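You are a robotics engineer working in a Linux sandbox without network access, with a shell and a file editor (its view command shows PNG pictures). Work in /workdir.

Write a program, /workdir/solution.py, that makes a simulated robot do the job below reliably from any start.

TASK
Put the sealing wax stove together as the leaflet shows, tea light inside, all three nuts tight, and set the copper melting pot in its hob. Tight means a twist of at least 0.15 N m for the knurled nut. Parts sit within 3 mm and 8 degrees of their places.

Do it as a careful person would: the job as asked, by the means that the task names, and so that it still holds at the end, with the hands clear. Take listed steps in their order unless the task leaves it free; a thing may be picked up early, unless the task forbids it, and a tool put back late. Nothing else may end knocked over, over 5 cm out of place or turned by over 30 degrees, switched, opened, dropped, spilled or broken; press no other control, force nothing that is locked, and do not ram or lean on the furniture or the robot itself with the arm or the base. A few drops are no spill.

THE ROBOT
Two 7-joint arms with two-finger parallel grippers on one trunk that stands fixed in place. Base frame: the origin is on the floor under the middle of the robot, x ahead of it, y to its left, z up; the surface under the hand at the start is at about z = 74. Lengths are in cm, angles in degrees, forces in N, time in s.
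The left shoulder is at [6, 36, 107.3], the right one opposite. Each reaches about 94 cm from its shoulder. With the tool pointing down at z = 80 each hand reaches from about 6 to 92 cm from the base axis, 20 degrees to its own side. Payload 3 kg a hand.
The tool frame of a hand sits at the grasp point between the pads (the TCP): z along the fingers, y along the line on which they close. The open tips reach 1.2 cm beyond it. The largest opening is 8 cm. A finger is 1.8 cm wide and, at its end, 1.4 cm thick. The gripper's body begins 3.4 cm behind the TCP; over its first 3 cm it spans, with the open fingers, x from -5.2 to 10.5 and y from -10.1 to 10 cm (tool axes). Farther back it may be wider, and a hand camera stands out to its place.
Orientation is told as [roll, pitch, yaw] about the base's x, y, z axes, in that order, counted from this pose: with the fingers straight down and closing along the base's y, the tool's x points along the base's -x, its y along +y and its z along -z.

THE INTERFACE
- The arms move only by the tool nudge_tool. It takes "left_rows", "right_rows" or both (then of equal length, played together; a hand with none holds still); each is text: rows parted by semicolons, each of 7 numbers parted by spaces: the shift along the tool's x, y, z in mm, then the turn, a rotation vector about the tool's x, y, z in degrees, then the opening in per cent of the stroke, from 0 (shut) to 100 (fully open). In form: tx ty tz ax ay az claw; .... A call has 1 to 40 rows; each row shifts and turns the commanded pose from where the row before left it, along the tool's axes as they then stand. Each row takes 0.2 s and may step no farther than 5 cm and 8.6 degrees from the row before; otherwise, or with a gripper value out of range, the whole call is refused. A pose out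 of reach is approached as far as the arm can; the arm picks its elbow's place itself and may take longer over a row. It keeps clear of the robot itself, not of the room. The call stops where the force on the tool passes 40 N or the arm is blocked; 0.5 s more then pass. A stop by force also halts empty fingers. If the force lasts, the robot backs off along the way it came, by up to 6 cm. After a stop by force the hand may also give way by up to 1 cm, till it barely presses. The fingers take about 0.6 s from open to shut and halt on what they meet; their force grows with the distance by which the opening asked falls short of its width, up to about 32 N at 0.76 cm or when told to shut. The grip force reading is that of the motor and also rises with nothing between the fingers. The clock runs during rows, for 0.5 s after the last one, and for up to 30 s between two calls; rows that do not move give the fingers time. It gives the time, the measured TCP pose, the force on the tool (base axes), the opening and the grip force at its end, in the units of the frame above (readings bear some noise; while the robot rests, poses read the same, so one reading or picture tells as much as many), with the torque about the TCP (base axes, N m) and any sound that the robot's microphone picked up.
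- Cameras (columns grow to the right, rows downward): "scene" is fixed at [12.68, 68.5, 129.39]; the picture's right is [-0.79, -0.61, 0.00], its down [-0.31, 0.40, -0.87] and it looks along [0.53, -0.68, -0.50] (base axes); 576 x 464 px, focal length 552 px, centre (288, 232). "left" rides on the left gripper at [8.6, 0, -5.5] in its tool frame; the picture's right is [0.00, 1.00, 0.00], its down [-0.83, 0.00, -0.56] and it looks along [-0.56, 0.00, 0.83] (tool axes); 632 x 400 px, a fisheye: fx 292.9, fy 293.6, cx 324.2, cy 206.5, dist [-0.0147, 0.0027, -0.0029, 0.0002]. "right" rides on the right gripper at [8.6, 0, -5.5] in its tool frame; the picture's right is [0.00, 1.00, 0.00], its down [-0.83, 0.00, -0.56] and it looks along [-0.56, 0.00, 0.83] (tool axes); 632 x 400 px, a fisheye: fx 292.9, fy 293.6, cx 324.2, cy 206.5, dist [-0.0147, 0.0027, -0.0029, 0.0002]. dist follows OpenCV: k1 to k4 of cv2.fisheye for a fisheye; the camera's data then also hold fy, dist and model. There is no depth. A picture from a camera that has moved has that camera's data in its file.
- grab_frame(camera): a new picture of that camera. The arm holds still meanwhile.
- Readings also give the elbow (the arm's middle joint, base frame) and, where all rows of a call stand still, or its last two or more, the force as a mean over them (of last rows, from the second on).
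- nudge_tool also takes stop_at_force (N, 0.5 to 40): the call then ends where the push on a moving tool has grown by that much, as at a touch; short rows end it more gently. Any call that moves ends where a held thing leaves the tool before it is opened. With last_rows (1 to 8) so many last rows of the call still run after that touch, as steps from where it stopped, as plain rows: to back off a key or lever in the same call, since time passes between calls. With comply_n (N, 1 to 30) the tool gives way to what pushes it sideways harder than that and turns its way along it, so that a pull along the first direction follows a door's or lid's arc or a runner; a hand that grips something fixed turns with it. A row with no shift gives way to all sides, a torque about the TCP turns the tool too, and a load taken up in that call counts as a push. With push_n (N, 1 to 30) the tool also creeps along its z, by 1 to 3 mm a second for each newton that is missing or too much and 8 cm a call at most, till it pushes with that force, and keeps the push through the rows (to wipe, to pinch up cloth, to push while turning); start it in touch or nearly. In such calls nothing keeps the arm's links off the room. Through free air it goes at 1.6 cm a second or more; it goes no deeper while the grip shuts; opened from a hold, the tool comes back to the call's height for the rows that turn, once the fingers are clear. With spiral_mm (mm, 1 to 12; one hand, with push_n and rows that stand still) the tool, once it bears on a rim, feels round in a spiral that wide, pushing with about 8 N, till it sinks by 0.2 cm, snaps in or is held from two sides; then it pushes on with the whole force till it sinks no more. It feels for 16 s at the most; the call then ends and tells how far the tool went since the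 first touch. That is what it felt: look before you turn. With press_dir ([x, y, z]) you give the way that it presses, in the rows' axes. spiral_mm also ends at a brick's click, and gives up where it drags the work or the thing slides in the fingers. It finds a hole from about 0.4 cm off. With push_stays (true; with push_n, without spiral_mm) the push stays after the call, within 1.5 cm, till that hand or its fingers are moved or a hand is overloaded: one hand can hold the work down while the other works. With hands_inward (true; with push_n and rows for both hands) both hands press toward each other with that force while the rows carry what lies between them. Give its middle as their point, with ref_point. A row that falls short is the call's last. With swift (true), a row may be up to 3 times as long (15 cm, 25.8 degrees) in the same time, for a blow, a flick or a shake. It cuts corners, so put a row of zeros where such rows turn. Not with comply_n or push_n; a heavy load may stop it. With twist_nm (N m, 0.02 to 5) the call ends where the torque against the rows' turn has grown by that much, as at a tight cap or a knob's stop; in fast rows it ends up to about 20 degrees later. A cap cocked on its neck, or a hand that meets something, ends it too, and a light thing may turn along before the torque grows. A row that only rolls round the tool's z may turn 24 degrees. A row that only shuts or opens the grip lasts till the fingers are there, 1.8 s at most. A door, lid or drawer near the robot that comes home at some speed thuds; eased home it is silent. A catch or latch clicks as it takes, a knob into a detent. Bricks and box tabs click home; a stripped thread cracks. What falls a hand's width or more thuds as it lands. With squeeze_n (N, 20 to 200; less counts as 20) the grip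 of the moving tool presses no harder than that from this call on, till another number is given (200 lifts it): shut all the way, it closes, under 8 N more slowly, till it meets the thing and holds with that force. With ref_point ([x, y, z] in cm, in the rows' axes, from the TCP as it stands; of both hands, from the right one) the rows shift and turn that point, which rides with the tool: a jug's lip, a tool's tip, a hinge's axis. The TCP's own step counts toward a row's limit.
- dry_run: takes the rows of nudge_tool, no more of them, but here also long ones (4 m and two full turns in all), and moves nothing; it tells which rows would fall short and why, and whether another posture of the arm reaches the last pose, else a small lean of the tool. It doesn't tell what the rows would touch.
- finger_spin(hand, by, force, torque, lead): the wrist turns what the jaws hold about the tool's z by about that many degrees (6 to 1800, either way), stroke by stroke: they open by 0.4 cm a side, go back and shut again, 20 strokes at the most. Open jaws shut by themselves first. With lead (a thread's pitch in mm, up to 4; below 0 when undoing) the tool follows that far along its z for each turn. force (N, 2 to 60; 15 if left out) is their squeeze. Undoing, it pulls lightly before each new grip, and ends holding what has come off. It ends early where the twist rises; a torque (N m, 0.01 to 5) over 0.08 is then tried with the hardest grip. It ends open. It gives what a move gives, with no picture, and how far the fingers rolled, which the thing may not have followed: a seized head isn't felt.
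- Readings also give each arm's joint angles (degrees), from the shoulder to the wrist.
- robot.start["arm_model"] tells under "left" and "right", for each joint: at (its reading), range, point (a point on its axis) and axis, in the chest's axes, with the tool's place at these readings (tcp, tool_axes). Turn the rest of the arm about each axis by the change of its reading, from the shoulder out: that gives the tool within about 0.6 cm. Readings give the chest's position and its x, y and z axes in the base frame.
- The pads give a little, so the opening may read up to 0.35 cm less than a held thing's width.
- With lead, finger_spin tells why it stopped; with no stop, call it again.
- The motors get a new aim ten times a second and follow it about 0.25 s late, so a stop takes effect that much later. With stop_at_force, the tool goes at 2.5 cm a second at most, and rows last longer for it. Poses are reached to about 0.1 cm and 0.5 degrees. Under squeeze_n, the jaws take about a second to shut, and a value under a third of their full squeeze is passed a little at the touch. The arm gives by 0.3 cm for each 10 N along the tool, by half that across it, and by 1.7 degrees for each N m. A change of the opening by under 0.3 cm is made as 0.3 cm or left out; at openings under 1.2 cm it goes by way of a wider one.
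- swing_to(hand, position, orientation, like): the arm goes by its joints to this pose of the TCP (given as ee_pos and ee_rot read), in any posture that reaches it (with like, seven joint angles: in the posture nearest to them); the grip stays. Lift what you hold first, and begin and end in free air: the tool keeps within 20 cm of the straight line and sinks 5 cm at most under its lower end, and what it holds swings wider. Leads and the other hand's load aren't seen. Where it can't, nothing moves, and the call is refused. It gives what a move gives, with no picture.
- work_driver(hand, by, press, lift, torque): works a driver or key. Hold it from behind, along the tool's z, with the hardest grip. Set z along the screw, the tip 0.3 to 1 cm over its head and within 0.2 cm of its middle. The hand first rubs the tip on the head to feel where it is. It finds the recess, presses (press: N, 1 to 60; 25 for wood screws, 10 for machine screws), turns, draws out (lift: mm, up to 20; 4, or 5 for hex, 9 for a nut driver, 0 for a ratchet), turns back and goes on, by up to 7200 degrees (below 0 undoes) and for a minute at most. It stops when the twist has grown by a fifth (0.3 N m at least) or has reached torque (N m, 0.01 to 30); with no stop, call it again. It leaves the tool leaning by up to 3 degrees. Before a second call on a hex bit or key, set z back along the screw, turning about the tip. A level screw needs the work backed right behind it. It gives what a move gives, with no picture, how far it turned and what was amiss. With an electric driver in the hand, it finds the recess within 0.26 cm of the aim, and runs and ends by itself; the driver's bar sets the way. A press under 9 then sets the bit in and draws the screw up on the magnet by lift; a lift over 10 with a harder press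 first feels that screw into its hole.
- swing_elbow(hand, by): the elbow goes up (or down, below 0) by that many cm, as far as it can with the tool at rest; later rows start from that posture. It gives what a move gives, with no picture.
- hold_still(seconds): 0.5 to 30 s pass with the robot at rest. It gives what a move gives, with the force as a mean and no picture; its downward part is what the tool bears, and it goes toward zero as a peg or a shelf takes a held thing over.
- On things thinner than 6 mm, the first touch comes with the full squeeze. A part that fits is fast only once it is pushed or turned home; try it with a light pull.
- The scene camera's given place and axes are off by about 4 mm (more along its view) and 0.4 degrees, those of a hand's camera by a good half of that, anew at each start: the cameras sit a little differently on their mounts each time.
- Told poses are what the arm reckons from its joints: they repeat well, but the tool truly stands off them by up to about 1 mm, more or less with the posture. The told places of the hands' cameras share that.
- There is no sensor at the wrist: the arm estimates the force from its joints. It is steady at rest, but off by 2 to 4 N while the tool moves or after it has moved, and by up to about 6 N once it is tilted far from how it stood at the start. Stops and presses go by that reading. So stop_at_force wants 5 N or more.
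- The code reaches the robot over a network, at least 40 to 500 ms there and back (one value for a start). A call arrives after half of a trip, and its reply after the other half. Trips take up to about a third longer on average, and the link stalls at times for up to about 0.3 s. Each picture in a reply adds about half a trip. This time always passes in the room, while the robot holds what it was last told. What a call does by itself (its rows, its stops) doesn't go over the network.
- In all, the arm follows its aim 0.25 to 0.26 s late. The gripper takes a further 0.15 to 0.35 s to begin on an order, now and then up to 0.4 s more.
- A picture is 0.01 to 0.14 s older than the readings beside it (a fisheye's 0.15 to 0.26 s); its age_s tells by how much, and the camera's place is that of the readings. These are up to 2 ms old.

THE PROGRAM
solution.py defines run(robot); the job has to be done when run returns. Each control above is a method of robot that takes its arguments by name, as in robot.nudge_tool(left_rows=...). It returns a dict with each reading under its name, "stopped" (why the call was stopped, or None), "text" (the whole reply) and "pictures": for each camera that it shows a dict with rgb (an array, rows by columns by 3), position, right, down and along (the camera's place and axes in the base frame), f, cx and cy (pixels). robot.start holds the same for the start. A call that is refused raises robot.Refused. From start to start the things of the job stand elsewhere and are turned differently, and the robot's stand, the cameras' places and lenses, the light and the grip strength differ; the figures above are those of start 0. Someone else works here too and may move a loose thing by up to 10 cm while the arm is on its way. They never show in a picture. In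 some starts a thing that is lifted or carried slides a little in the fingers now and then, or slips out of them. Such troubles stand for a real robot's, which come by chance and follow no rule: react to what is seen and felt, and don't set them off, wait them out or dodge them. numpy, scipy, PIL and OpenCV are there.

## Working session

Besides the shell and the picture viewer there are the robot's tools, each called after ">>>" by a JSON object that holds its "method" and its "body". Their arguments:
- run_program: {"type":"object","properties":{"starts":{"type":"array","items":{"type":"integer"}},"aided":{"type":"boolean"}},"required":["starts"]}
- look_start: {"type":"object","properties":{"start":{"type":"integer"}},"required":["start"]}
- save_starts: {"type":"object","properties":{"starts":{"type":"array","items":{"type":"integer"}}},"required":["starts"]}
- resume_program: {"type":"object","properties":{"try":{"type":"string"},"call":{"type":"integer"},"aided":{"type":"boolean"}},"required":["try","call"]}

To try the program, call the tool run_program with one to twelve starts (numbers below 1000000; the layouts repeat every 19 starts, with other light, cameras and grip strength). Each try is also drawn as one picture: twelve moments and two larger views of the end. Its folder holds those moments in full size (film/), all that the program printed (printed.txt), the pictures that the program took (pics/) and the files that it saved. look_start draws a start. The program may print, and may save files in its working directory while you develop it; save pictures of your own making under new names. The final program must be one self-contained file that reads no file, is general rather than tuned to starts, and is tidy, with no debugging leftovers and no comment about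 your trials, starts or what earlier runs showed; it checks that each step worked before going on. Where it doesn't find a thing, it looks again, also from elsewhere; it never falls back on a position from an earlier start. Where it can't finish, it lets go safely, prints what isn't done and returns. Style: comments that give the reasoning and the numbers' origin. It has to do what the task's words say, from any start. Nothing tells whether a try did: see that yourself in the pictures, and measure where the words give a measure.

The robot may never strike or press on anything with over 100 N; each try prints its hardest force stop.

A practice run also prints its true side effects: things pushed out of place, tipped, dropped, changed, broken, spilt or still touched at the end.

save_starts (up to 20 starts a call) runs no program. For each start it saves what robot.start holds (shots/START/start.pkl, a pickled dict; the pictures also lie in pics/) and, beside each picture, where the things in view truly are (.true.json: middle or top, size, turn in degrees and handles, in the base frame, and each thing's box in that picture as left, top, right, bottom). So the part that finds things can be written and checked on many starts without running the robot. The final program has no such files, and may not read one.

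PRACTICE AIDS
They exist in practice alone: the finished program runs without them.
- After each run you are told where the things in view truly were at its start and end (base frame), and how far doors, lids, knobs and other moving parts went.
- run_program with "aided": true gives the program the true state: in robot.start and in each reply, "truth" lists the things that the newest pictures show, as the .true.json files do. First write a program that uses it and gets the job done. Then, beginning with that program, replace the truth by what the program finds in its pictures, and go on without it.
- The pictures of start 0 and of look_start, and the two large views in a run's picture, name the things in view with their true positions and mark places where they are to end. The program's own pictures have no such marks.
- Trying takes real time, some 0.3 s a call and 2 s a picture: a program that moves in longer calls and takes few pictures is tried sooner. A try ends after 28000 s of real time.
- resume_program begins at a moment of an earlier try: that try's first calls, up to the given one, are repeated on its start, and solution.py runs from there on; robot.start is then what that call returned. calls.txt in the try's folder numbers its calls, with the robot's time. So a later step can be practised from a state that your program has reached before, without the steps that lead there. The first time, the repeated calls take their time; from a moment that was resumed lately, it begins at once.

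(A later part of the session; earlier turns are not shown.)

```bash
cd /workdir && sed -n 1,520p solution.py
```

```text
"""Builds the sealing wax stove: base, tea light, three pillars, hob plate, three nuts, pot.

Every part is a set of coaxial or parallel drums. The hand cameras find the parts by their
colour and then fit the drums' outlines to the edges in the pictures, which gives places to
about half a millimetre. The same fit watches a part while it is held and checks it once it
is seated. Lengths are in cm, angles in degrees, forces in N, all in the robot's base frame.
"""
from collections import namedtuple
from contextlib import suppress

import cv2
import numpy as np
from scipy.ndimage import gaussian_filter1d, maximum_filter
from scipy.spatial.transform import Rotation

UP = np.array([0.0, 0.0, 1.0])
TABLE = 74.0                # given with the task
BOARD = TABLE + 0.9         # top of the pine work board


class Mishap(Exception):
    """A step did not come off; it may be tried again after a new look."""


class GiveUp(Exception):
    """A step has failed too often."""


# ---------------------------------------------------------------- geometry

def unit(v):
    return v / np.maximum(np.linalg.norm(v, axis=-1, keepdims=True), 1e-9)


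def heading(angle):
    """Level unit vector(s) at this angle from the base's x."""
    a = np.radians(angle)
    return np.stack([np.cos(a), np.sin(a), np.zeros_like(a)], -1)


def bearing(v):
    return np.degrees(np.arctan2(v[1], v[0]))


def span(a, b):
    """Distance in plan view."""
    return np.hypot(a[..., 0] - b[..., 0], a[..., 1] - b[..., 1])


def at_height(p, z):
    return np.array([p[0], p[1], z], float)


def nearest(angle, wanted, period=360):
    """The angle, give or take whole periods, that lies nearest to the wanted one."""
    return angle + period * np.round((wanted - angle) / period)


def rotation(vector):
    """Matrix of a rotation vector in radians."""
    return Rotation.from_rotvec(vector).as_matrix()


def about_z(angle):
    return rotation(np.radians(angle) * UP)


FINGERS_DOWN = np.diag([-1.0, 1.0, -1.0])


def tool_axes(rpy):
    """Columns are the tool's axes, for roll, pitch and yaw as the robot tells them."""
    return Rotation.from_euler("xyz", rpy, degrees=True).as_matrix() @ FINGERS_DOWN


def tool_angles(axes):
    return Rotation.from_matrix(axes @ FINGERS_DOWN).as_euler("xyz", degrees=True)


# ---------------------------------------------------------------- the parts

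# Sizes were measured on the parts. A part's origin is the middle of its underside.
Drum = namedtuple("Drum", "stuff r z0 z1 x y", defaults=(0.0, 0.0))
Hole = namedtuple("Hole", "stuff r z x y", defaults=(0.0, 0.0))

STUDS = 4.6 * heading(np.array([0.0, 120.0, 240.0]))
DECK, RECESS, HOB, STUD_TIP = 2.2, 1.7, 7.2, 8.35       # heights over the base's underside
DRUMS = {
    "base": [Drum("walnut", 6.6, 0, DECK)] + [Drum("brass", 0.28, DECK, STUD_TIP, *s[:2]) for s in STUDS],
    "tea light": [Drum("wax", 1.85, 0, 1.53)],
    "pillar": [Drum("brass", 0.68, 0, 4.6)],
    "plate": [Drum("iron", 5.9, 0, 0.4)],
    "nut": [Drum("brass", 1.18, 0.4, 1.4), Drum("brass", 0.675, 0, 0.4)],
    "pot": [Drum("copper", 2.06, 0.8, 2.6), Drum("copper", 1.575, 0, 0.8)],
}
HOLES = {
    "pillar": [Hole("brass", 0.32, 4.6), Hole("brass", 0.32, 0)],
    "plate": [Hole("iron", 1.68, 0.4)] + [Hole("any", 0.36, 0.4, *s[:2]) for s in STUDS],
    "nut": [Hole("brass", 0.28, 1.4), Hole("brass", 0.28, 0)],
    "pot": [Hole("lip", 2.0, 2.6)],
}


class Part:
    """A thing of the job and where it is."""

    def __init__(self, kind, pos, axes=np.eye(3), drums=None, holes=None):
        self.kind, self.pos, self.axes = kind, np.array(pos, float), np.array(axes)
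        self.drums = DRUMS[kind] if drums is None else drums
        self.holes = HOLES.get(kind, []) if holes is None else holes
        self.radius = max(d.r for d in self.drums)
        self.height = max(d.z1 for d in self.drums)
        self.support = 0.0      # share of its outline that the last fit found in the pictures

    def placed(self, pos, axes):
        return Part(self.kind, pos, axes, self.drums, self.holes)

    def close_up(self):
        """From near by, in the hand's shadow, a tea light shows as a plain cup with its lip."""
        return Part(self.kind, self.pos, self.axes, [Drum("any", 1.85, 0, 1.65)]) if self.kind == "tea light" else self

    def point(self, local):
        return self.pos + np.asarray(local, float) @ self.axes.T

    def local(self, points):
        return (points - self.pos) @ self.axes

    def within(self, origin, axes):
        """The same part, told in another frame."""
        return self.placed((self.pos - origin) @ axes, axes.T @ self.axes)

    def carried(self, origin, axes):
        """The inverse of within."""
        return self.placed(origin + axes @ self.pos, axes @ self.axes)

    @property
    def middle(self):
        return self.point(UP * self.height / 2)

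    @property
    def foot(self):
        """The point under its middle that is level with its lowest edge."""
        lean = np.sin(np.radians(self.tilt))
        return at_height(self.middle, min(self.point(UP * z)[2] - d.r * lean for d in self.drums for z in (d.z0, d.z1)))

    @property
    def tilt(self):
        return np.degrees(np.arccos(np.clip(self.axes[2, 2], -1, 1)))

    @property
    def yaw(self):
        return bearing(self.axes[:, 0])

    def columns(self):
        """Upright columns (x, y, top, radius) that enclose the part."""
        lean = np.sin(np.radians(self.tilt))
        return [(*(self.point((d.x, d.y, z)) + UP * d.r * lean), d.r)
                for d in self.drums for z in np.linspace(d.z1, d.z0, 1 if self.tilt < 10 else 4)]

    def fills(self, views):
        """How well the colour inside its outline fits its material."""
        drum = self.drums[0]
        points = self.point(0.6 * drum.r * heading(np.arange(0.0, 360.0, 30.0)) + UP * drum.z1)
        return plan_view(views, drum.stuff, points).mean()

    def outline(self, eye):
        """The edges seen from the eye: points, tangents, outward directions and materials."""
        eye = self.local(eye)
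        spacing = np.linalg.norm(eye) / 120      # about 2.5 pixels
        pieces = []

        def rim(shape, z):
            ring = heading(np.linspace(0, 360, int(np.clip(6.28 * shape.r / spacing, 14, 120)), endpoint=False))
            return (shape.x, shape.y, z) + shape.r * ring, np.cross(UP, ring), ring

        def add(owner, stuff, points, along, out):
            seen = ~self.hides(eye, points, owner, stuff)
            pieces.append((points[seen], along[seen], out[seen], np.full(seen.sum(), stuff, object)))

        for drum in self.drums:
            for z, side in ((drum.z0, -1), (drum.z1, 1)):
                points, along, ring = rim(drum, z)
                wall_seen = np.sum((eye - points) * ring, 1) > 0
                face_seen = side * (eye[2] - z) > 0
                keep = wall_seen != face_seen
                if drum.stuff == "wax":                     # its cup mirrors what is around it
                    keep = np.full(len(points), side > 0 and face_seen)
                elif drum.stuff in ("walnut", "iron"):      # their lower edges drown in shadow
                    keep &= side > 0
                out = np.where((wall_seen & (not face_seen))[:, None], side * UP, ring)
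                add(drum, drum.stuff, points[keep], along[keep], out[keep])
            to_eye = (eye - (drum.x, drum.y, 0)) * (1, 1, 0)
            if drum.stuff in ("brass", "copper") and np.linalg.norm(to_eye) > 1.2 * drum.r:
                graze = np.degrees(np.arccos(drum.r / np.linalg.norm(to_eye)))
                length = (drum.z1 - drum.z0) * np.linalg.norm(to_eye) / np.linalg.norm(eye)
                z = np.linspace(drum.z0, drum.z1, int(length / spacing) + 2)[1:-1, None]
                for out in heading(bearing(to_eye) + np.array([graze, -graze])):
                    add(drum, drum.stuff, (drum.x, drum.y, 0) + drum.r * out + z * UP, 0 * z + UP, 0 * z + out)
        for hole in self.holes:
            if (eye[2] - hole.z) * (1 if hole.z > 0 else -1) > 0.3 * np.linalg.norm(eye):
                points, along, ring = rim(hole, hole.z)
                keep = (np.sum((eye - points) * ring, 1) > 0) | (hole.r < 1)
                add(None, hole.stuff, points[keep], along[keep], -ring[keep])
        points, along, out, stuff = (np.concatenate(column) for column in zip(*pieces))
        return self.point(points), along @ self.axes.T, out @ self.axes.T, stuff

    def hides(self, eye, points, owner, stuff):
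        """Whether another drum covers these points, or backs them with the same material."""
        hidden = np.zeros(len(points), bool)
        ray = points - eye
        for drum in self.drums:
            if drum is owner:
                continue
            start = eye[:2] - (drum.x, drum.y)
            a = np.sum(ray[:, :2] ** 2, 1) + 1e-9
            mid = -(ray[:, :2] @ start) / a
            half = np.sqrt(np.maximum(mid ** 2 - (start @ start - drum.r ** 2) / a, 0))
            faces = (np.array([drum.z0, drum.z1]) - eye[2]) / (ray[:, 2:] + 1e-9)
            enter, leave = np.maximum(mid - half, faces.min(1)), np.minimum(mid + half, faces.max(1))
            hidden |= (enter < leave) & ((enter < 0.995) | (owner is not None and drum.stuff == stuff))
        return hidden


# ---------------------------------------------------------------- pictures

LENS = np.array([8.6, 0.0, -5.5])       # a hand camera's place in the tool frame, as given
_cos, _sin = np.cos(np.radians(34.29)), np.sin(np.radians(34.29))
LENS_AXES = np.array([[0, 1, 0], [-_cos, 0, -_sin], [-_sin, 0, _cos]]).T

# Colours are taken relative to the pine board's, which removes a camera's cast and gain.
# Each material has a mix of red, green and blue that falls when its outline is crossed outward.
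SIGNALS = {"brass": (0.5, 0.5, -1.0), "copper": (1.0, -0.5, -0.5), "wax": (0.0, 0.3, 0.5),
           "walnut": (0.0, -0.5, -0.5), "iron": (-1.0, 0.0, 0.0), "lip": (0.0, 1.0, 0.0), "any": (0.0, 0.0, 0.0)}


def ramp(value, none, full):
    return np.clip((value - none) / (full - none), 0, 1)


class Camera:
    """What has been learnt about one hand camera: its true seat and the board's colour in it."""

    def __init__(self):
        self.error = np.zeros(6)        # shift and rotation vector, in the tool frame
        self.pine = None


class View:
    """A picture with the pose of the hand that took it."""

    def __init__(self, picture, camera, tcp, axes, opening):
        self.lens, self.camera, self.tcp, self.axes, self.opening = picture, camera, tcp, axes, opening
        self.cover = []                 # parts known to be in the way
        self.image = picture["rgb"].astype(np.float32)
        if camera.pine is None:         # the board fills most of the place in front of the robot
            place = np.stack(np.meshgrid(np.arange(62.0, 82), np.arange(-25.0, 25), [BOARD]), -1).reshape(-1, 3)
            camera.pine = np.median(self.sample(self.image, self.project(place[self.sees(place)])), 0)
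        self.image /= camera.pine
        self.maps = {}

    @property
    def eye(self):
        return self.tcp + self.axes @ (LENS + self.camera.error[:3])

    def project(self, points):
        c = (points - self.eye) @ (self.axes @ rotation(self.camera.error[3:]) @ LENS_AXES)
        r = np.hypot(c[..., 0], c[..., 1]) + 1e-9
        t = np.arctan2(r, c[..., 2])
        bent = t * np.polyval([*self.lens["dist"][::-1], 1.0], t * t) / r
        return np.stack([self.lens["cx"] + self.lens["f"] * bent * c[..., 0],
                         self.lens["cy"] + self.lens["fy"] * bent * c[..., 1]], -1)

    def sees(self, points):
        """Whether points lie in the lit part of the fisheye picture, and not behind the hand."""
        u, v = np.moveaxis(self.project(points), -1, 0)
        seen = (v > 3) & (v < 352) & (np.hypot(u - self.lens["cx"], v - self.lens["cy"]) < 295)
        ray = (points - self.tcp) @ self.axes - LENS + 1e-9
        for box in finger_boxes(self.opening):
            ends = (box - LENS) / ray[..., None, :]
            enter, leave = ends.min(-2).max(-1), ends.max(-2).min(-1)
            seen &= (enter > leave) | (enter > 0.99)
        for part in self.cover:
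            hidden = part.hides(part.local(self.eye), part.local(points).reshape(-1, 3), None, None)
            seen &= ~hidden.reshape(seen.shape)
        return seen

    @staticmethod
    def sample(image, uv):
        flat = uv.reshape(len(uv), -1, 2).astype(np.float32)
        values = cv2.remap(image, flat, None, cv2.INTER_LINEAR, borderMode=cv2.BORDER_REPLICATE)
        return values.reshape(uv.shape[:-1] + image.shape[2:])

    def likeness(self, stuff):
        """From 0 to 1, how well each pixel's colour fits a material.

        Relative to the board, green/red and blue/red are 0.8 and 0.25 for brass, 0.2 to 0.5 and
        0.2 for copper, 0.8 and 0.8 for walnut, 1.15 and 1.6 for the plate, 1.14 and 1.43 for
        wax, 1.25 and 1.6 for the table. Plate, table and wax differ in red: 0.3, 0.6, 1.15.
        """
        if not self.maps:
            red, green, blue = cv2.split(cv2.GaussianBlur(self.image, (0, 0), 1.0) + 0.01)
            green, blue = green / red, blue / red
            self.maps = {
                "pine": ramp(blue, 0.7, 0.85) * ramp(blue, 1.35, 1.2) * ramp(green, 0.88, 0.94),
                "brass": ramp(blue, 0.8, 0.45) * ramp(green, 0.55, 0.68),
                "copper": ramp(blue, 0.9, 0.6) * ramp(green, 0.75, 0.6),
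                "walnut": ramp(blue, 0.4, 0.6) * ramp(green, 0.97, 0.88) * ramp(red, 0.9, 0.7),
                "iron": ramp(blue, 1.15, 1.35) * ramp(red, 0.6, 0.4),
                "wax": ramp(blue, 1.1, 1.25) * ramp(green, 1.24, 1.18) * ramp(red, 0.5, 0.7),
            }
        return self.maps[stuff]

    def edges(self, uv, normal, stuff, reach):
        """Looks along each normal for the steepest edge; gives its offset and whether there is one."""
        t = np.arange(-reach - 1, reach + 1.01, 0.5)
        side = normal[:, None, ::-1] * (1, -1)
        line = uv[:, None] + t[:, None] * normal[:, None]
        colour = sum(self.sample(self.image, line + k * side) for k in (-1, 0, 1)) / 3
        change = -2 * gaussian_filter1d(colour, 1.6, axis=1, order=1, mode="nearest")
        fall = np.einsum("ntc,nc->nt", change, np.array([SIGNALS[s] for s in stuff]))
        steep = np.linalg.norm(change, axis=2) / np.sqrt(3)
        fall = np.where((stuff == "any")[:, None], steep, np.sqrt(steep * np.maximum(fall, 0)))
        i = (fall * (1 - 0.4 * (t / (reach + 1)) ** 2))[:, 2:-2].argmax(1) + 2
        before, peak, after = (fall[np.arange(len(uv)), i + k] for k in (-1, 0, 1))
        offset = t[i] + np.clip(0.25 * (before - after) / np.minimum(before - 2 * peak + after, -1e-6), -0.5, 0.5)
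        return offset, (peak > np.where(stuff == "wax", 0.045, 0.025)) & (np.abs(offset) < reach)


def finger_boxes(opening):
    """The two fingers as boxes in the tool frame: tips 1.4 thick, shanks wider and farther out."""
    gap = opening / 2
    right = [np.array([(-0.95, gap, -0.7), (0.95, gap + 1.45, 1.25)]),
             np.array([(-1.15, gap + 0.4, -3.4), (1.15, gap + 2.8, -0.7)])]
    return right + [np.sort(box * (1, -1, 1), axis=0) for box in right]


# Expected errors (cm and radians) of a first guess; they say what a fit may change.
FLAT = np.array([2, 2, 1e-3, 1e-4, 1e-4, 0.3])          # stands on a known surface
LOOSE = np.array([2, 2, 1, 0.4, 0.4, 0.3])
SEATING = np.array([0.4] * 3 + [0.005] * 3)            # a camera on its mount, as given


def fit(guess, views, doubt, reaches=(9, 6, 4, 3, 2, 2), frame=np.eye(3), calibrate=False):
    """Moves a part till its outline lies on the edges in the pictures.

    Each round looks for edges within a reach of so many pixels and takes a robust Gauss-Newton
    step. With calibrate, the seat of the views' camera is solved for along with the part.
    """
    part, moved, camera = guess.placed(guess.pos, guess.axes), np.zeros(6), views[0].camera
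    for reach in reaches:
        slopes, offsets, shares, middle = [], [], [], part.middle
        for view in views:
            points, along, out, stuff = part.outline(view.eye)
            seen = view.sees(points)
            if seen.sum() < 8:
                continue
            points, along, out, stuff = points[seen], along[seen], out[seen], stuff[seen]
            uv = view.project(points)
            shift = np.stack([view.project(points + 1e-3 * e) - uv for e in np.eye(3)], -1) / 1e-3
            normal = unit(np.einsum("nij,nj->ni", shift, along))[:, ::-1] * (1, -1)
            slope = np.einsum("ni,nij->nj", normal, shift)
            outward = np.where(np.sum(slope * out, 1) < 0, -1.0, 1.0)[:, None]
            offset, found = view.edges(uv, normal * outward, stuff, reach)
            slope = slope * outward
            slopes.append(np.hstack([slope @ frame, np.cross(points - middle, slope) @ frame,
                                     -slope @ view.axes, -np.cross(points - view.eye, slope) @ view.axes])[found])
            offsets.append(offset[found])
            shares.append((np.sum(found & (np.abs(offset) < 1.2)), len(offset)))
        if not shares:
            part.support = 0.0
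            break
        size = 12 if calibrate else 6
        slope, offset = np.vstack(slopes)[:, :size], np.concatenate(offsets)
        prior, so_far = np.r_[doubt, SEATING][:size] ** -2.0, np.r_[moved, camera.error][:size]
        step = np.zeros(size)
        for scale in (reach, reach / 2, reach / 4):
            weighted = slope.T / (1 + ((offset - slope @ step) / scale) ** 2)
            step = np.linalg.solve(weighted @ slope + np.diag(prior), weighted @ offset - prior * so_far)
        moved += step[:6]
        turn = rotation(frame @ step[3:6])
        part = part.placed(middle + frame @ step[:3] + turn @ (part.pos - middle), turn @ part.axes)
        part.support = np.sum(shares, 0)[0] / (np.sum(shares, 0)[1] + 5)
        if calibrate:
            camera.error = camera.error + step[6:]
    return part


def plan_view(views, stuff, cells):
    """How well the material's colour fits at each cell, as a mean of the views that see it."""
    seen = np.array([view.sees(cells) for view in views])
    values = np.array([view.sample(view.likeness(stuff), view.project(cells)) for view in views])
    return ((seen * values).sum(0) / np.maximum(seen.sum(0), min(2, len(views)))).astype(np.float32)


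CELL = 0.25


def cells_around(centre, half_x, half_y, z):
    x, y = np.arange(-half_x, half_x, CELL) + centre[0], np.arange(-half_y, half_y, CELL) + centre[1]
    return np.stack(np.meshgrid(x, y, [z], indexing="ij"), -1)[:, :, 0]


def disc(radius):
    return cv2.getStructuringElement(cv2.MORPH_ELLIPSE, (2 * int(radius / CELL) + 1,) * 2)


# The plate comes on two bars that are part of the board: 8 long, 0.8 wide and 5 apart.
RACK, RACK_HEIGHT = (-5.9, 18.0), 1.4


class Board:
    """The work board, 29 by 74, in coordinates across (away from the robot) and along (leftward)."""

    def __init__(self, views):
        cells = cells_around((72, -3), 24, 58, BOARD)
        pine = cv2.morphologyEx((plan_view(views, "pine", cells) > 0.45).astype(np.uint8), cv2.MORPH_OPEN, disc(0.75))
        count, labels, stats, _ = cv2.connectedComponentsWithStats(pine)
        if count < 2 or stats[1:, cv2.CC_STAT_AREA].max() * CELL ** 2 < 1000:
            raise Mishap("the work board is not to be seen")
        top = cells[labels == 1 + stats[1:, cv2.CC_STAT_AREA].argmax()][:, :2].astype(np.float32)
        centre, _, angle = cv2.minAreaRect(top)
        self.centre, self.axes = at_height(centre, 0), about_z(nearest(angle, 0, 90))

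    def local(self, points):
        return np.moveaxis((points - self.centre) @ self.axes, -1, 0)[:2]

    def point(self, across, along):
        return self.centre + np.stack(np.broadcast_arrays(across, along, BOARD), -1) @ self.axes.T

    def inset(self, points):
        """How far inside the board's edges the points lie."""
        across, along = self.local(points)
        return np.minimum(14.5 - np.abs(across), 37.0 - np.abs(along))

    def near(self, points):
        """Whether the points are on the board or on the bare table around it."""
        across, along = self.local(points)
        return (across > -20) & (across < 16.5) & (np.abs(along) < 47)

    def floor(self, points):
        """The height that the hand must stay over."""
        across, along = self.local(points)
        height = np.where(self.inset(points) > -0.3, BOARD, TABLE)
        bars = (np.abs(np.abs(along - RACK[1]) - 2.5) < 0.7) & (np.abs(across - RACK[0]) < 4.3)
        height = np.where(bars, BOARD + RACK_HEIGHT, height)
        height = np.maximum(height, TABLE + 1.4 * (across - 15.5))  # the leaflet slopes up behind the board
        return np.where(np.abs(along) > 52, TABLE + 15, height)     # the wall, and other work

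    def fittings(self):
        """The bars and pegs as columns. The bars' tops are left to floor, so that tips may end just over them."""
        bars = [(*self.point(RACK[0] + u, RACK[1] + v)[:2], BOARD + RACK_HEIGHT - 0.2, 0.4)
                for u in np.arange(-3.5, 3.6, 0.7) for v in (-2.5, 2.5)]
        return bars + [(*self.point(u, 29.0)[:2], BOARD + 1.4, 0.5) for u in (-11.0, -5.0, 1.0)]


# For each kind: its material, the height at which to look for it and the radius it fills there.
PATCHES = {"base": ("walnut", BOARD + DECK, 5.5), "plate": ("iron", BOARD + 1.5, 5.0),
           "hob": ("iron", BOARD + HOB, 5.0), "tea light": ("wax", BOARD + 1.4, 1.3),
           "pot": ("copper", BOARD + 1.6, 1.5),
           "nut": ("brass", BOARD + 0.5, 0.75), "pillar": ("brass", BOARD + 0.5, 0.45)}


def patches(views, kind, centre, half_x, half_y):
    """Places where all views that see them show the kind's colour, the likeliest first."""
    stuff, z, radius = PATCHES[kind]
    cells = cells_around(centre, half_x, half_y, z)
    kernel = disc(radius).astype(np.float32)
    score = cv2.filter2D(plan_view(views, stuff, cells), -1, kernel / kernel.sum(), borderType=cv2.BORDER_CONSTANT)
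    score = cv2.GaussianBlur(score, (0, 0), 1.5)
    peaks = (score > 0.3) & (score == maximum_filter(score, len(kernel) + 4))
    return cells[peaks][np.argsort(-score[peaks])]


def with_yaw(part, views):
    """Turns the base or the plate so that its studs or holes lie where the pictures show them."""
    angles = np.arange(0.0, 360.0, 2.0)
    score = np.zeros(len(angles))
    for view in views:
        if part.kind != "plate":
            points = part.pos + 4.6 * heading(angles)[:, None] + np.linspace(DECK + 0.5, STUD_TIP, 12)[:, None] * UP
            value = view.sample(view.likeness("brass"), view.project(points)).mean(1)
        else:
            points = part.pos + np.linspace(4.45, 4.75, 3)[:, None] * heading(angles)[:, None] + 0.4 * UP
            value = np.log(view.sample(view.image, view.project(points)).mean((1, 2)) + 0.02)
            value = np.abs(value - gaussian_filter1d(value, 8, mode="wrap"))
        score += gaussian_filter1d(value * view.sees(points[:, -1]), 1.5, mode="wrap")
    return part.placed(part.pos, about_z(angles[score.reshape(3, -1).sum(0).argmax()]))


def lying(kind, middle, tilt, toward):
    """A part with this middle whose axis leans so far toward a bearing."""
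    axes = rotation(np.radians(tilt) * heading(toward + 90.0))
    return Part(kind, middle - axes[:, 2] * Part(kind, middle).height / 2, axes)


def recognise(views, kind, place):
    """The pose of a part of this kind near the place that fits the pictures best."""
    if kind in ("base", "plate"):
        found = []
        for z in (BOARD, BOARD + RACK_HEIGHT)[:1 + (kind == "plate")]:
            rim = fit(Part(kind, at_height(place, z), drums=DRUMS[kind][:1], holes=[]), views, FLAT, (14, 9, 5))
            found.append(fit(with_yaw(Part(kind, rim.pos), views), views, LOOSE, (5, 4, 3, 2, 2)))
        return max(found, key=lambda p: p.support)
    half = Part(kind, place).height / 2
    standing = max((fit(Part(kind, at_height(place, z)), views, FLAT) for z in (BOARD, TABLE)), key=lambda p: p.support)
    if standing.support > 0.8:
        return standing
    if kind == "pillar":
        guesses = [lying(kind, at_height(place + aside * heading(a), BOARD + 0.4), 90, a)
                   for a in range(0, 180, 20) for aside in (-1.2, 0, 1.2)]      # the colour may peak near an end
    else:       # propped on the board's edge, on its side, or upside down
        guesses = [lying(kind, at_height(place, BOARD + half - 0.4), 35, a) for a in range(0, 360, 90)]
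        guesses += [lying(kind, at_height(place, BOARD + standing.radius), 90, a) for a in range(0, 360, 45)]
        guesses.append(lying(kind, at_height(place, BOARD + half), 180, 0))
    other = max((fit(g, views, LOOSE, (9, 7, 5, 4, 3, 2, 2)) for g in [standing] + guesses), key=lambda p: p.support)
    return other if other.support > standing.support + 0.1 and other.tilt > 8 else standing


# ---------------------------------------------------------------- the arms
```

```bash
cd /workdir && sed -n 520,960p solution.py
```

```text
STROKE = 8.0                # largest opening
TRAVEL = 88.0               # TCP height at which the fingertips clear the stove by 3


class Arm:
    """One arm. All moves start from the measured pose, so a stop needs no bookkeeping."""

    def __init__(self, robot, side, readings):
        self.robot, self.side, self.readings = robot, side, readings
        self.sign = 1 if side == "left" else -1
        self.shoulder = np.array([6.0, 36.0 * self.sign, 107.3])
        self.home = np.array([56.0, 36.0 * self.sign, 102.0])
        self.claw = 100.0
        self.camera = Camera()

    def reading(self, name):
        return np.array(self.readings[f"{self.side}_{name}"], float)

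    @property
    def pos(self):
        return self.reading("ee_pos")

    @property
    def rpy(self):
        return self.unwound(self.pos, self.reading("ee_rot"))

    @property
    def axes(self):
        return tool_axes(self.reading("ee_rot"))

    @property
    def opening(self):
        return float(self.reading("opening"))

    def mid_yaw(self, p):
        """Middle of the last joint's range, which runs from -209 to 119 from the arm's plane."""
        return bearing(p - self.shoulder) - 45 * self.sign

    def unwound(self, p, rpy):
        return np.array([rpy[0], rpy[1], nearest(rpy[2], self.mid_yaw(p))])

    def slack(self, p, rpy):
        """By how much the pose lies within reach.

        In the arm's model the last joint's axis passes 8.8 beside the wrist, 20.7 behind the
        TCP, and the stretched arm holds the wrist 71.9 from the shoulder.
        """
        if abs(self.unwound(p, rpy)[2] - self.mid_yaw(p)) > 145:
            return -1.0
        z = tool_axes(rpy)[:, 2]
        d = p - 20.7 * z - self.shoulder
        return 71.9 - np.hypot(d @ z, np.linalg.norm(d - (d @ z) * z) - 8.8)

    def call(self, control, **arguments):
        """Runs one of the robot's controls; tells whether it was stopped."""
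        try:
            reply = control(**arguments)
        except self.robot.Refused as refusal:
            raise Mishap(f"the robot refused a move: {refusal}") from refusal
        self.readings.update(reply)
        if "left the tool" in (reply["stopped"] or ""):
            raise Mishap("the part slipped out of the fingers")
        return bool(reply["stopped"])

    def send(self, rows, **options):
        """Plays rows of shift (cm), turn and opening; tells whether the call was stopped."""
        for first in range(0, len(rows), 40):
            text = "; ".join(
                " ".join(f"{v:.3f}" for v in (*(10 * np.array(row[:3])), *row[3:]))
                for row in rows[first:first + 40])
            if self.call(self.robot.nudge_tool, **{f"{self.side}_rows": text}, **options):
                return True
        return False

    def rest(self, rows=1):
        return [[0, 0, 0, 0, 0, 0, self.claw]] * rows

    def rows_along(self, waypoints, step):
        """Rows for straight legs that start and end gently."""
        rows, p, rpy = [], self.pos, self.rpy
        for goal, goal_rpy in waypoints:
            goal_rpy = self.unwound(goal, goal_rpy)
            size = max(np.linalg.norm(goal - p) / step, np.linalg.norm(goal_rpy - rpy) / 8.0)
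            shares = np.ones(int(np.ceil(size)) + 1) if size > 1 else np.ones(1)
            shares[[0, -1]] = 0.5
            start, start_rpy = p, rpy
            for share in np.cumsum(shares) / shares.sum():
                q, q_rpy = start + share * (goal - start), start_rpy + share * (goal_rpy - start_rpy)
                axes = tool_axes(rpy)
                turn = Rotation.from_matrix(axes.T @ tool_axes(q_rpy)).as_rotvec(degrees=True)
                rows.append([*(axes.T @ (q - p)), *turn, self.claw])
                p, rpy = q, q_rpy
        return rows

    def move(self, p, rpy=None, via=(), step=4.0, exact=False):
        """Goes through free air. An exact move takes out what the servos leave over."""
        rpy = self.rpy if rpy is None else rpy
        for _ in range(3):
            if self.send(self.rows_along([*via, (p, rpy)], step) + self.rest()):
                raise Mishap("the hand met something on its way")
            via, miss = (), np.linalg.norm(self.pos - p)
            if miss < (0.035 if exact else 0.4):
                return
        if miss > 0.4:
            raise Mishap("the hand did not get to its place")

    def raise_elbow(self):
        """The elbow creeps sideways as the hand turns. Upright, it is clear of wall and other arm."""
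        outward = self.sign * unit(np.cross(UP, self.pos - 20.7 * self.axes[:, 2] - self.shoulder))
        if not -8 < (self.reading("elbow") - self.shoulder) @ outward < 4:
            self.call(self.robot.swing_elbow, hand=self.side, by=25)

    def drawn_in(self, p):
        """The nearest place over all things that the upright hand reaches with ease."""
        q = self.shoulder + (p - self.shoulder) * min(1.0, 74.0 / span(p, self.shoulder))
        return at_height(q, max(p[2], TRAVEL + 3))

    def travel(self, p, rpy, height=TRAVEL, exact=False):
        """Goes up, across and down."""
        if self.pos[2] > TRAVEL - 2 and self.claw > 0:
            self.raise_elbow()
        start, goal = (at_height(q, max(q[2], height)) for q in (self.pos, p))
        via = [(start, self.rpy)] * bool(self.pos[2] < height - 0.5)
        way = zip(np.linspace(start, goal, 12), np.linspace(self.rpy, self.unwound(p, rpy), 12))
        if min(self.slack(*pose) for pose in list(way)[1:-1]) < 0.2:
            # A leaning hand would swing its wrist out of reach, so it turns upright and nearer in.
            via += [(self.drawn_in(start), self.rpy * UP), (self.drawn_in(goal), rpy * UP)]
        via += [(goal, rpy)] * bool(p[2] < height - 0.5)
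        self.move(p, rpy, via, exact=exact)

    def feel(self, p, rpy=None, step=0.5, force=6.0):
        """Goes slowly toward p; tells whether it met something first."""
        rpy = self.rpy if rpy is None else rpy
        return self.send(self.rows_along([(p, rpy)], step), stop_at_force=force)

    def roll(self, angle, row=23.0, **options):
        """Turns the hand about its fingers' axis, clockwise from above."""
        count = int(abs(angle) / row) + 1
        return self.send([[0, 0, 0, 0, 0, angle / count, self.claw]] * count, **options)

    def open(self, width):
        self.claw = min(100.0, 100.0 * width / STROKE)
        self.send(self.rest())

    def shut(self, squeeze=200):
        self.claw = 0.0
        self.send(self.rest(), squeeze_n=squeeze)

    def look(self):
        picture = self.robot.grab_frame(camera=self.side)["pictures"][self.side]
        return View(picture, self.camera, self.pos, self.axes, self.opening)

    def viewpoint(self, target, yaw, distance, angle=30.0):
        """A pose whose camera sees the target from this far, so many degrees off the fingers' way.

        The hand leans no more than its reach asks for.
        """
        ray = np.array([-np.sin(np.radians(angle)), 0.0, np.cos(np.radians(angle))])
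        for pitch in (0, -8, -16, -24):
            rpy = np.array([0.0, pitch, yaw])
            p = target - tool_axes(rpy) @ (LENS + distance * ray)
            p[2] = max(p[2], TRAVEL)
            if self.slack(p, rpy) > 1.0:
                return p, rpy
        return None


# ---------------------------------------------------------------- keeping the hand clear

# The hand behind its fingers, as boxes in the tool frame: the span given with the task, cut
# down to what the other hand's camera shows of it.
HAND = [np.array(box) for box in (
    ((-2.1, -10.1, -5.0), (2.1, 10.1, -3.4)),       # the body's lower edge
    ((-3.2, -10.4, -11.0), (3.2, 10.4, -5.0)),      # the body
    ((-5.2, -2.0, -8.0), (-3.2, 2.0, -4.7)),        # a block on its far side
    ((3.2, -1.0, -9.0), (6.5, 1.0, -5.7)),          # the camera's stalk
    ((6.5, -2.2, -8.0), (10.7, 2.2, -3.8)),         # the camera
    ((-5.5, -5.5, -25.0), (5.5, 5.5, -11.0)))]      # the wrist


def skin(boxes, spacing):
    """Points spread over the boxes' faces."""
    points = []
    for low, high in boxes:
        lines = [np.linspace(a, b, int((b - a) / spacing) + 2) for a, b in zip(low, high)]
        grid = np.stack(np.meshgrid(*lines), -1).reshape(-1, 3)
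        points.append(grid[((grid == low) | (grid == high)).any(1)])
    return np.vstack(points)


HAND_SKIN = np.vstack([skin(HAND[:-1], 1.0), skin(HAND[-1:], 2.5)])


def hand_points(tcp, rpy, opening):
    return tcp + np.vstack([skin(finger_boxes(opening), 0.6), HAND_SKIN]) @ tool_axes(rpy).T


def gap_to(points, columns):
    """The least distance of the points from the columns. What clears them may come straight down."""
    columns = np.array(columns)
    points = points[points[:, 2] < columns[:, 2].max() + 2, None]
    if not len(points):
        return 2.0
    return min(2.0, np.maximum(span(points, columns) - columns[:, 3], points[..., 2] - columns[:, 2]).min())


def upright_pitch(held):
    """The pitch with which the hand puts a held part down, and how far the part then leans.

    It goes on its foot if it can, else on its side, else as it lay; so one that lies upside down
    is stood up in two goes. Beyond the limits the camera or the hand's body would touch the board
    first. A pillar is held higher up, but only a squat part drops into place from 23 degrees off.
    """
    low, high, play = (-42, 75, 0) if held.kind == "pillar" else (-25, 48, 23)
    wanted = np.degrees(np.arctan2(held.axes[0, 2], -held.axes[2, 2]))
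    aims = wanted - np.sign(wanted) * np.array([0, 90, 180])
    pitches = np.clip(aims, low, high)
    pitch = pitches[np.argmin(np.maximum(np.abs(aims - pitches), play))]
    return pitch, abs(wanted - pitch)


def righted(held):
    """Tool axes, near yaw 0, in which a held part stands as upright as it can."""
    pitch, lean = upright_pitch(held)
    if lean:
        return tool_axes((0, pitch, 0))
    return Rotation.align_vectors([UP], [FINGERS_DOWN @ held.axes[:, 2]])[0].as_matrix() @ FINGERS_DOWN


def tool_for(held, pos, yaw):
    """The tool's pose that stands a held part on pos."""
    axes = about_z(yaw) @ righted(held)
    return pos - held.carried(np.zeros(3), axes).foot, tool_angles(axes)


# How each kind is taken: the point between the pads (in the part's frame) and how far beyond
# the TCP it lies, the opening before and the reading after the grip, the squeeze, and the
# pitches with which it can go straight on to the stove.
Grip = namedtuple("Grip", "point depth opening width squeeze pitches")
GRIPS = {
    # By the top of a stud, jaws along the radius, so that the pads' length bears its weight.
    "base": Grip((4.6, 0, 6.9), 0.6, 2.8, 0.56, 200, ()),
    # High and gently, for the thin cup. The lean takes the hand's body past the two far studs.
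    "tea light": Grip((0, 0, 1.25), 0.85, 5.8, 3.68, 20, (-6,)),
    "pillar": Grip((0, 0, 3.5), 0.3, 3.6, 1.3, 200, (0, -8, -16)),
    # One finger in the middle hole, the other on the rim between two stud holes.
    "plate": Grip(3.66 * heading(60.0) + 0.2 * UP, 0.3, 5.85, 4.35, 200, (0,)),
    "nut": Grip((0, 0, 0.9), 0.55, 4.4, 2.38, 200, (0, -8, -16)),
    # High, so that the fingertips end half a centimetre over the plate.
    "pot": Grip((0, 0, 2.0), 0.5, 6.2, 4.1, 200, (0, -8)),
}
ANY_PITCH = (0, -8, 8, -16, 16, -24, 24, 32, 40, 48)    # beyond -24 the camera would touch down

Grasp = namedtuple("Grasp", "tcp rpy")


def grasp_poses(part, pitches):
    """The gripped point with each orientation in which the jaws would close squarely on it."""
    grip = GRIPS[part.kind]
    if part.kind in ("base", "plate"):
        for third in (0, 120, 240):
            point = part.point(about_z(third) @ grip.point)
            for turn in (90, -90) + (70, 110, -70, -110) * (part.kind == "base"):
                for pitch in pitches:
                    yield point, np.array([0, pitch, bearing(point - part.pos) + turn])
        return
    level = not 8 < part.tilt < 172
    for yaw in np.arange(0, 360, 15) if level else bearing(part.axes[:, 2]) + np.array([0, 180]):
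        for pitch in pitches:
            yield part.point(grip.point) if part.tilt < 135 else part.middle, np.array([0, pitch, yaw])


def hand_gaps(points, tcp, yaws):
    """For each yaw, how far the points keep from an upright hand with its TCP here."""
    local = np.einsum("ni,kij->knj", points - tcp, np.array([tool_axes((0, 0, yaw)) for yaw in yaws]))
    boxes = HAND + finger_boxes(GRIPS["nut"].opening)
    return np.min([np.maximum(low - local, local - high).max(-1).min(-1) for low, high in boxes], 0)


# ---------------------------------------------------------------- the job

# Over the base's underside: where a part's underside meets its stud or hole, and where it rests.
# A nut rests 0.6 over the plate, which is six turns of its M6 thread.
ENTRY = {"tea light": DECK, "pillar": STUD_TIP, "plate": STUD_TIP, "nut": STUD_TIP, "pot": HOB}
REST = {"tea light": RECESS, "pillar": DECK, "plate": HOB - 0.4, "nut": HOB + 0.6, "pot": HOB - 0.8}
COUNT = {"tea light": 1, "pillar": 3, "plate": 1, "nut": 3, "pot": 1}
PITCH = 0.1
TIGHT = 0.18                # N m; a fifth over what the task asks, for the reading's noise
CARRY = BOARD + STUD_TIP + 1.3      # height of a carried part's underside; it may slide by 0.9
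AROUND_NUT = 3.8            # opening with which the fingers turn freely round a nut
LEVEL = np.zeros(3)

Hold = namedtuple("Hold", "worker low high helper press rpy")


class Job:
    def __init__(self, robot):
        self.robot, self.readings = robot, dict(robot.start)
        self.arms = [Arm(robot, side, self.readings) for side in ("left", "right")]
        self.board = self.base = self.site = None
        self.loose = []         # the parts that lie about
        self.mounted = {}       # (kind, stud) -> the part's place in the base's frame
        self.unsure = None      # (kind, stud) of a part that may have got there but was not yet seen
        self.held = None        # the part in the hand, in the tool frame
        self.holder = None

    # ------------------------------------------------------------ what is where

    def stove(self, more=None):
        """The base with all that is fixed on it, as one part."""
        places = dict(self.mounted)
        if more:
            places[more] = self.base.local(self.seat(*more).pos)
        drums, holes = list(DRUMS["base"]), []
        for (kind, _), (x, y, z) in places.items():
            if kind != "tea light":         # it has play in its recess
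                drums += [d._replace(x=x, y=y, z0=d.z0 + z, z1=d.z1 + z) for d in DRUMS[kind]]
            if kind == "plate":
                holes.append(HOLES[kind][0]._replace(z=HOB))
        return Part("base", self.base.pos, self.base.axes, drums, holes)

    def stoves(self):
        """The ways the stove may look now."""
        return [self.stove()] + ([self.stove(self.unsure)] if self.unsure and not self.held else [])

    def seat(self, kind, stud):
        """The part as it would rest on the stove."""
        local = UP * REST[kind] + (STUDS[stud] if COUNT[kind] == 3 else 0)
        # Against the dark base a tea light shows its cup's lip rather than the edge of its wax.
        drums = [Drum("wax", 1.9, 0, 1.6)] if kind == "tea light" else None
        return Part(kind, self.base.point(local), self.base.axes, drums)

    def obstacles(self, but=None):
        parts = [p for p in self.loose if p is not but] + [self.stove()] * (but is not self.base)
        return self.board.fittings() + [column for part in parts for column in part.columns()]

    def use(self, arm):
        """Takes the other arm out of the way."""
        for other in self.arms:
            if other is not arm and np.linalg.norm(other.pos - other.home) > 1:
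                other.travel(other.home, LEVEL)
        return arm

    def best_arm(self, place):
        return self.use(min(self.arms, key=lambda arm: span(place, arm.shoulder)))

    def views_of(self, arm, target, ways):
        """Pictures of the target, from each (yaw, distance, angle) that the arm can reach."""
        views = []
        for yaw, distance, angle in ways:
            pose = arm.viewpoint(target, yaw, distance, angle)
            if pose is not None:
                arm.travel(*pose)
                views.append(arm.look())
        if len(views) < 2:
            raise Mishap("no good view of the part is within reach")
        return views

    def both_sides(self, arm, target, distance, angle):
        """Two pictures of the target, 80 degrees apart."""
        ahead = bearing(target - arm.shoulder)
        turns = (-40, 40) if arm.rpy[2] < ahead else (40, -40)
        return self.views_of(arm, target, [(ahead + turn, distance, angle) for turn in turns])

    def overview(self, aside):
        """Four pictures that show every place on the board at least twice; aside shifts and turns them."""
        left, right = self.arms
        views = []
        for arm, y in ((left, 30.0), (right, -14.0), (right, -36.0), (left, 8.0)):
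            if arm is not self.holder:
                arm.claw = 100.0
            arm.travel(np.array([56.0 + 3 * aside, y + 4 * aside, 102.0]), 15 * aside * UP)
            views.append(arm.look())
            if arm is self.holder:
                views[-1].cover.append(self.held.carried(arm.pos, arm.axes))
        return views

    def survey(self, aside=0):
        """Finds the board, the stove and every loose part anew."""
        views = self.overview(aside)
        self.board = Board(views)
        self.find_stove(views)
        if not all(arm.camera.error.any() for arm in self.arms):
            self.calibrate()
            self.board = Board(views)
        for view in views:
            view.cover.append(self.stove())
        self.loose = []
        accounted = [kind for kind, _ in self.mounted] + ([self.held.kind] if self.held else [])
        for kinds in (("plate",), ("tea light",), ("pot",), ("nut", "pillar")):
            missing = {k: COUNT[k] - accounted.count(k) for k in kinds}
            if not any(missing.values()):
                continue
            places = patches(views, kinds[-1], self.board.centre, 24, 50)
            places = places[self.board.near(places) & (span(places, self.base.pos) > 6)][:10]
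            found = [max((recognise(views, k, p) for k in kinds), key=lambda q: q.support) for p in places]
            for part in sorted(found, key=lambda q: -q.support * q.fills(views)):
                apart = all(span(part.middle, q.middle) > 0.8 * (part.radius + q.radius) for q in self.loose)
                if missing[part.kind] and part.support > 0.5 and apart and TABLE < part.middle[2] < BOARD + 3:
                    missing[part.kind] -= 1
                    self.loose.append(part)

    def find_stove(self, views):
        found = []
        if not self.mounted:
            found = [recognise(views, "base", p) for p in patches(views, "base", self.board.centre, 20, 40)[:3]]
        else:
            for stove in self.stoves():
                for place in patches(views, "hob" if stove.holes else "base", self.board.centre, 20, 40)[:3]:
                    guess = stove.placed(at_height(place, BOARD), np.eye(3))
                    yaw = nearest(with_yaw(guess, views).yaw, self.base.yaw, 120)
                    for axes in (self.base.axes, about_z(yaw)):
                        found.append(fit(guess.placed(guess.pos, axes), views, FLAT, (12, 9, 6, 4, 3, 2, 2)))
        if not found or max(part.support for part in found) < 0.4:
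            raise Mishap("the stove's base is not to be seen")
        best = max(found, key=lambda part: part.support)
        self.base = Part("base", at_height(best.pos, BOARD), about_z(best.yaw))

    def calibrate(self):
        """Learns how each camera sits on its hand, from views all round the base."""
        for arm in self.arms:
            ahead = bearing(self.base.pos - arm.shoulder)
            ways = [(ahead + turn * arm.sign, distance, angle) for turn, distance, angle in
                    ((85, 19, 25), (50, 24, 45), (0, 17, 30), (-50, 22, 45), (-95, 21, 18), (-165, 19, 25))]
            views = self.views_of(self.use(arm), self.base.pos + 3 * UP, ways)
            base = fit(self.base, views, FLAT + (0, 0, 0, 0.03, 0.03, 0), (10, 8, 6, 4, 3, 2, 2), calibrate=True)
            if base.support < 0.6:
                arm.camera.error = np.zeros(6)
                raise Mishap("the base was not where it had been seen")
            self.base = Part("base", base.pos, base.axes)

    def examine(self, arm, part):
        """Looks closely at a loose part, from two sides, and brings its pose up to date."""
        views = self.both_sides(arm, part.middle, 18, 30)
        reach = part.radius + 2
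        found = [recognise(views, part.kind, p) for p in patches(views, part.kind, part.middle, reach, reach)[:2]]
        found = [p for p in found if p.support > 0.6 and span(p.middle, part.middle) < 2.5]
        if not found:
            raise Mishap(f"the {part.kind} is no longer where it was seen")
        best = max(found, key=lambda p: p.support)
```

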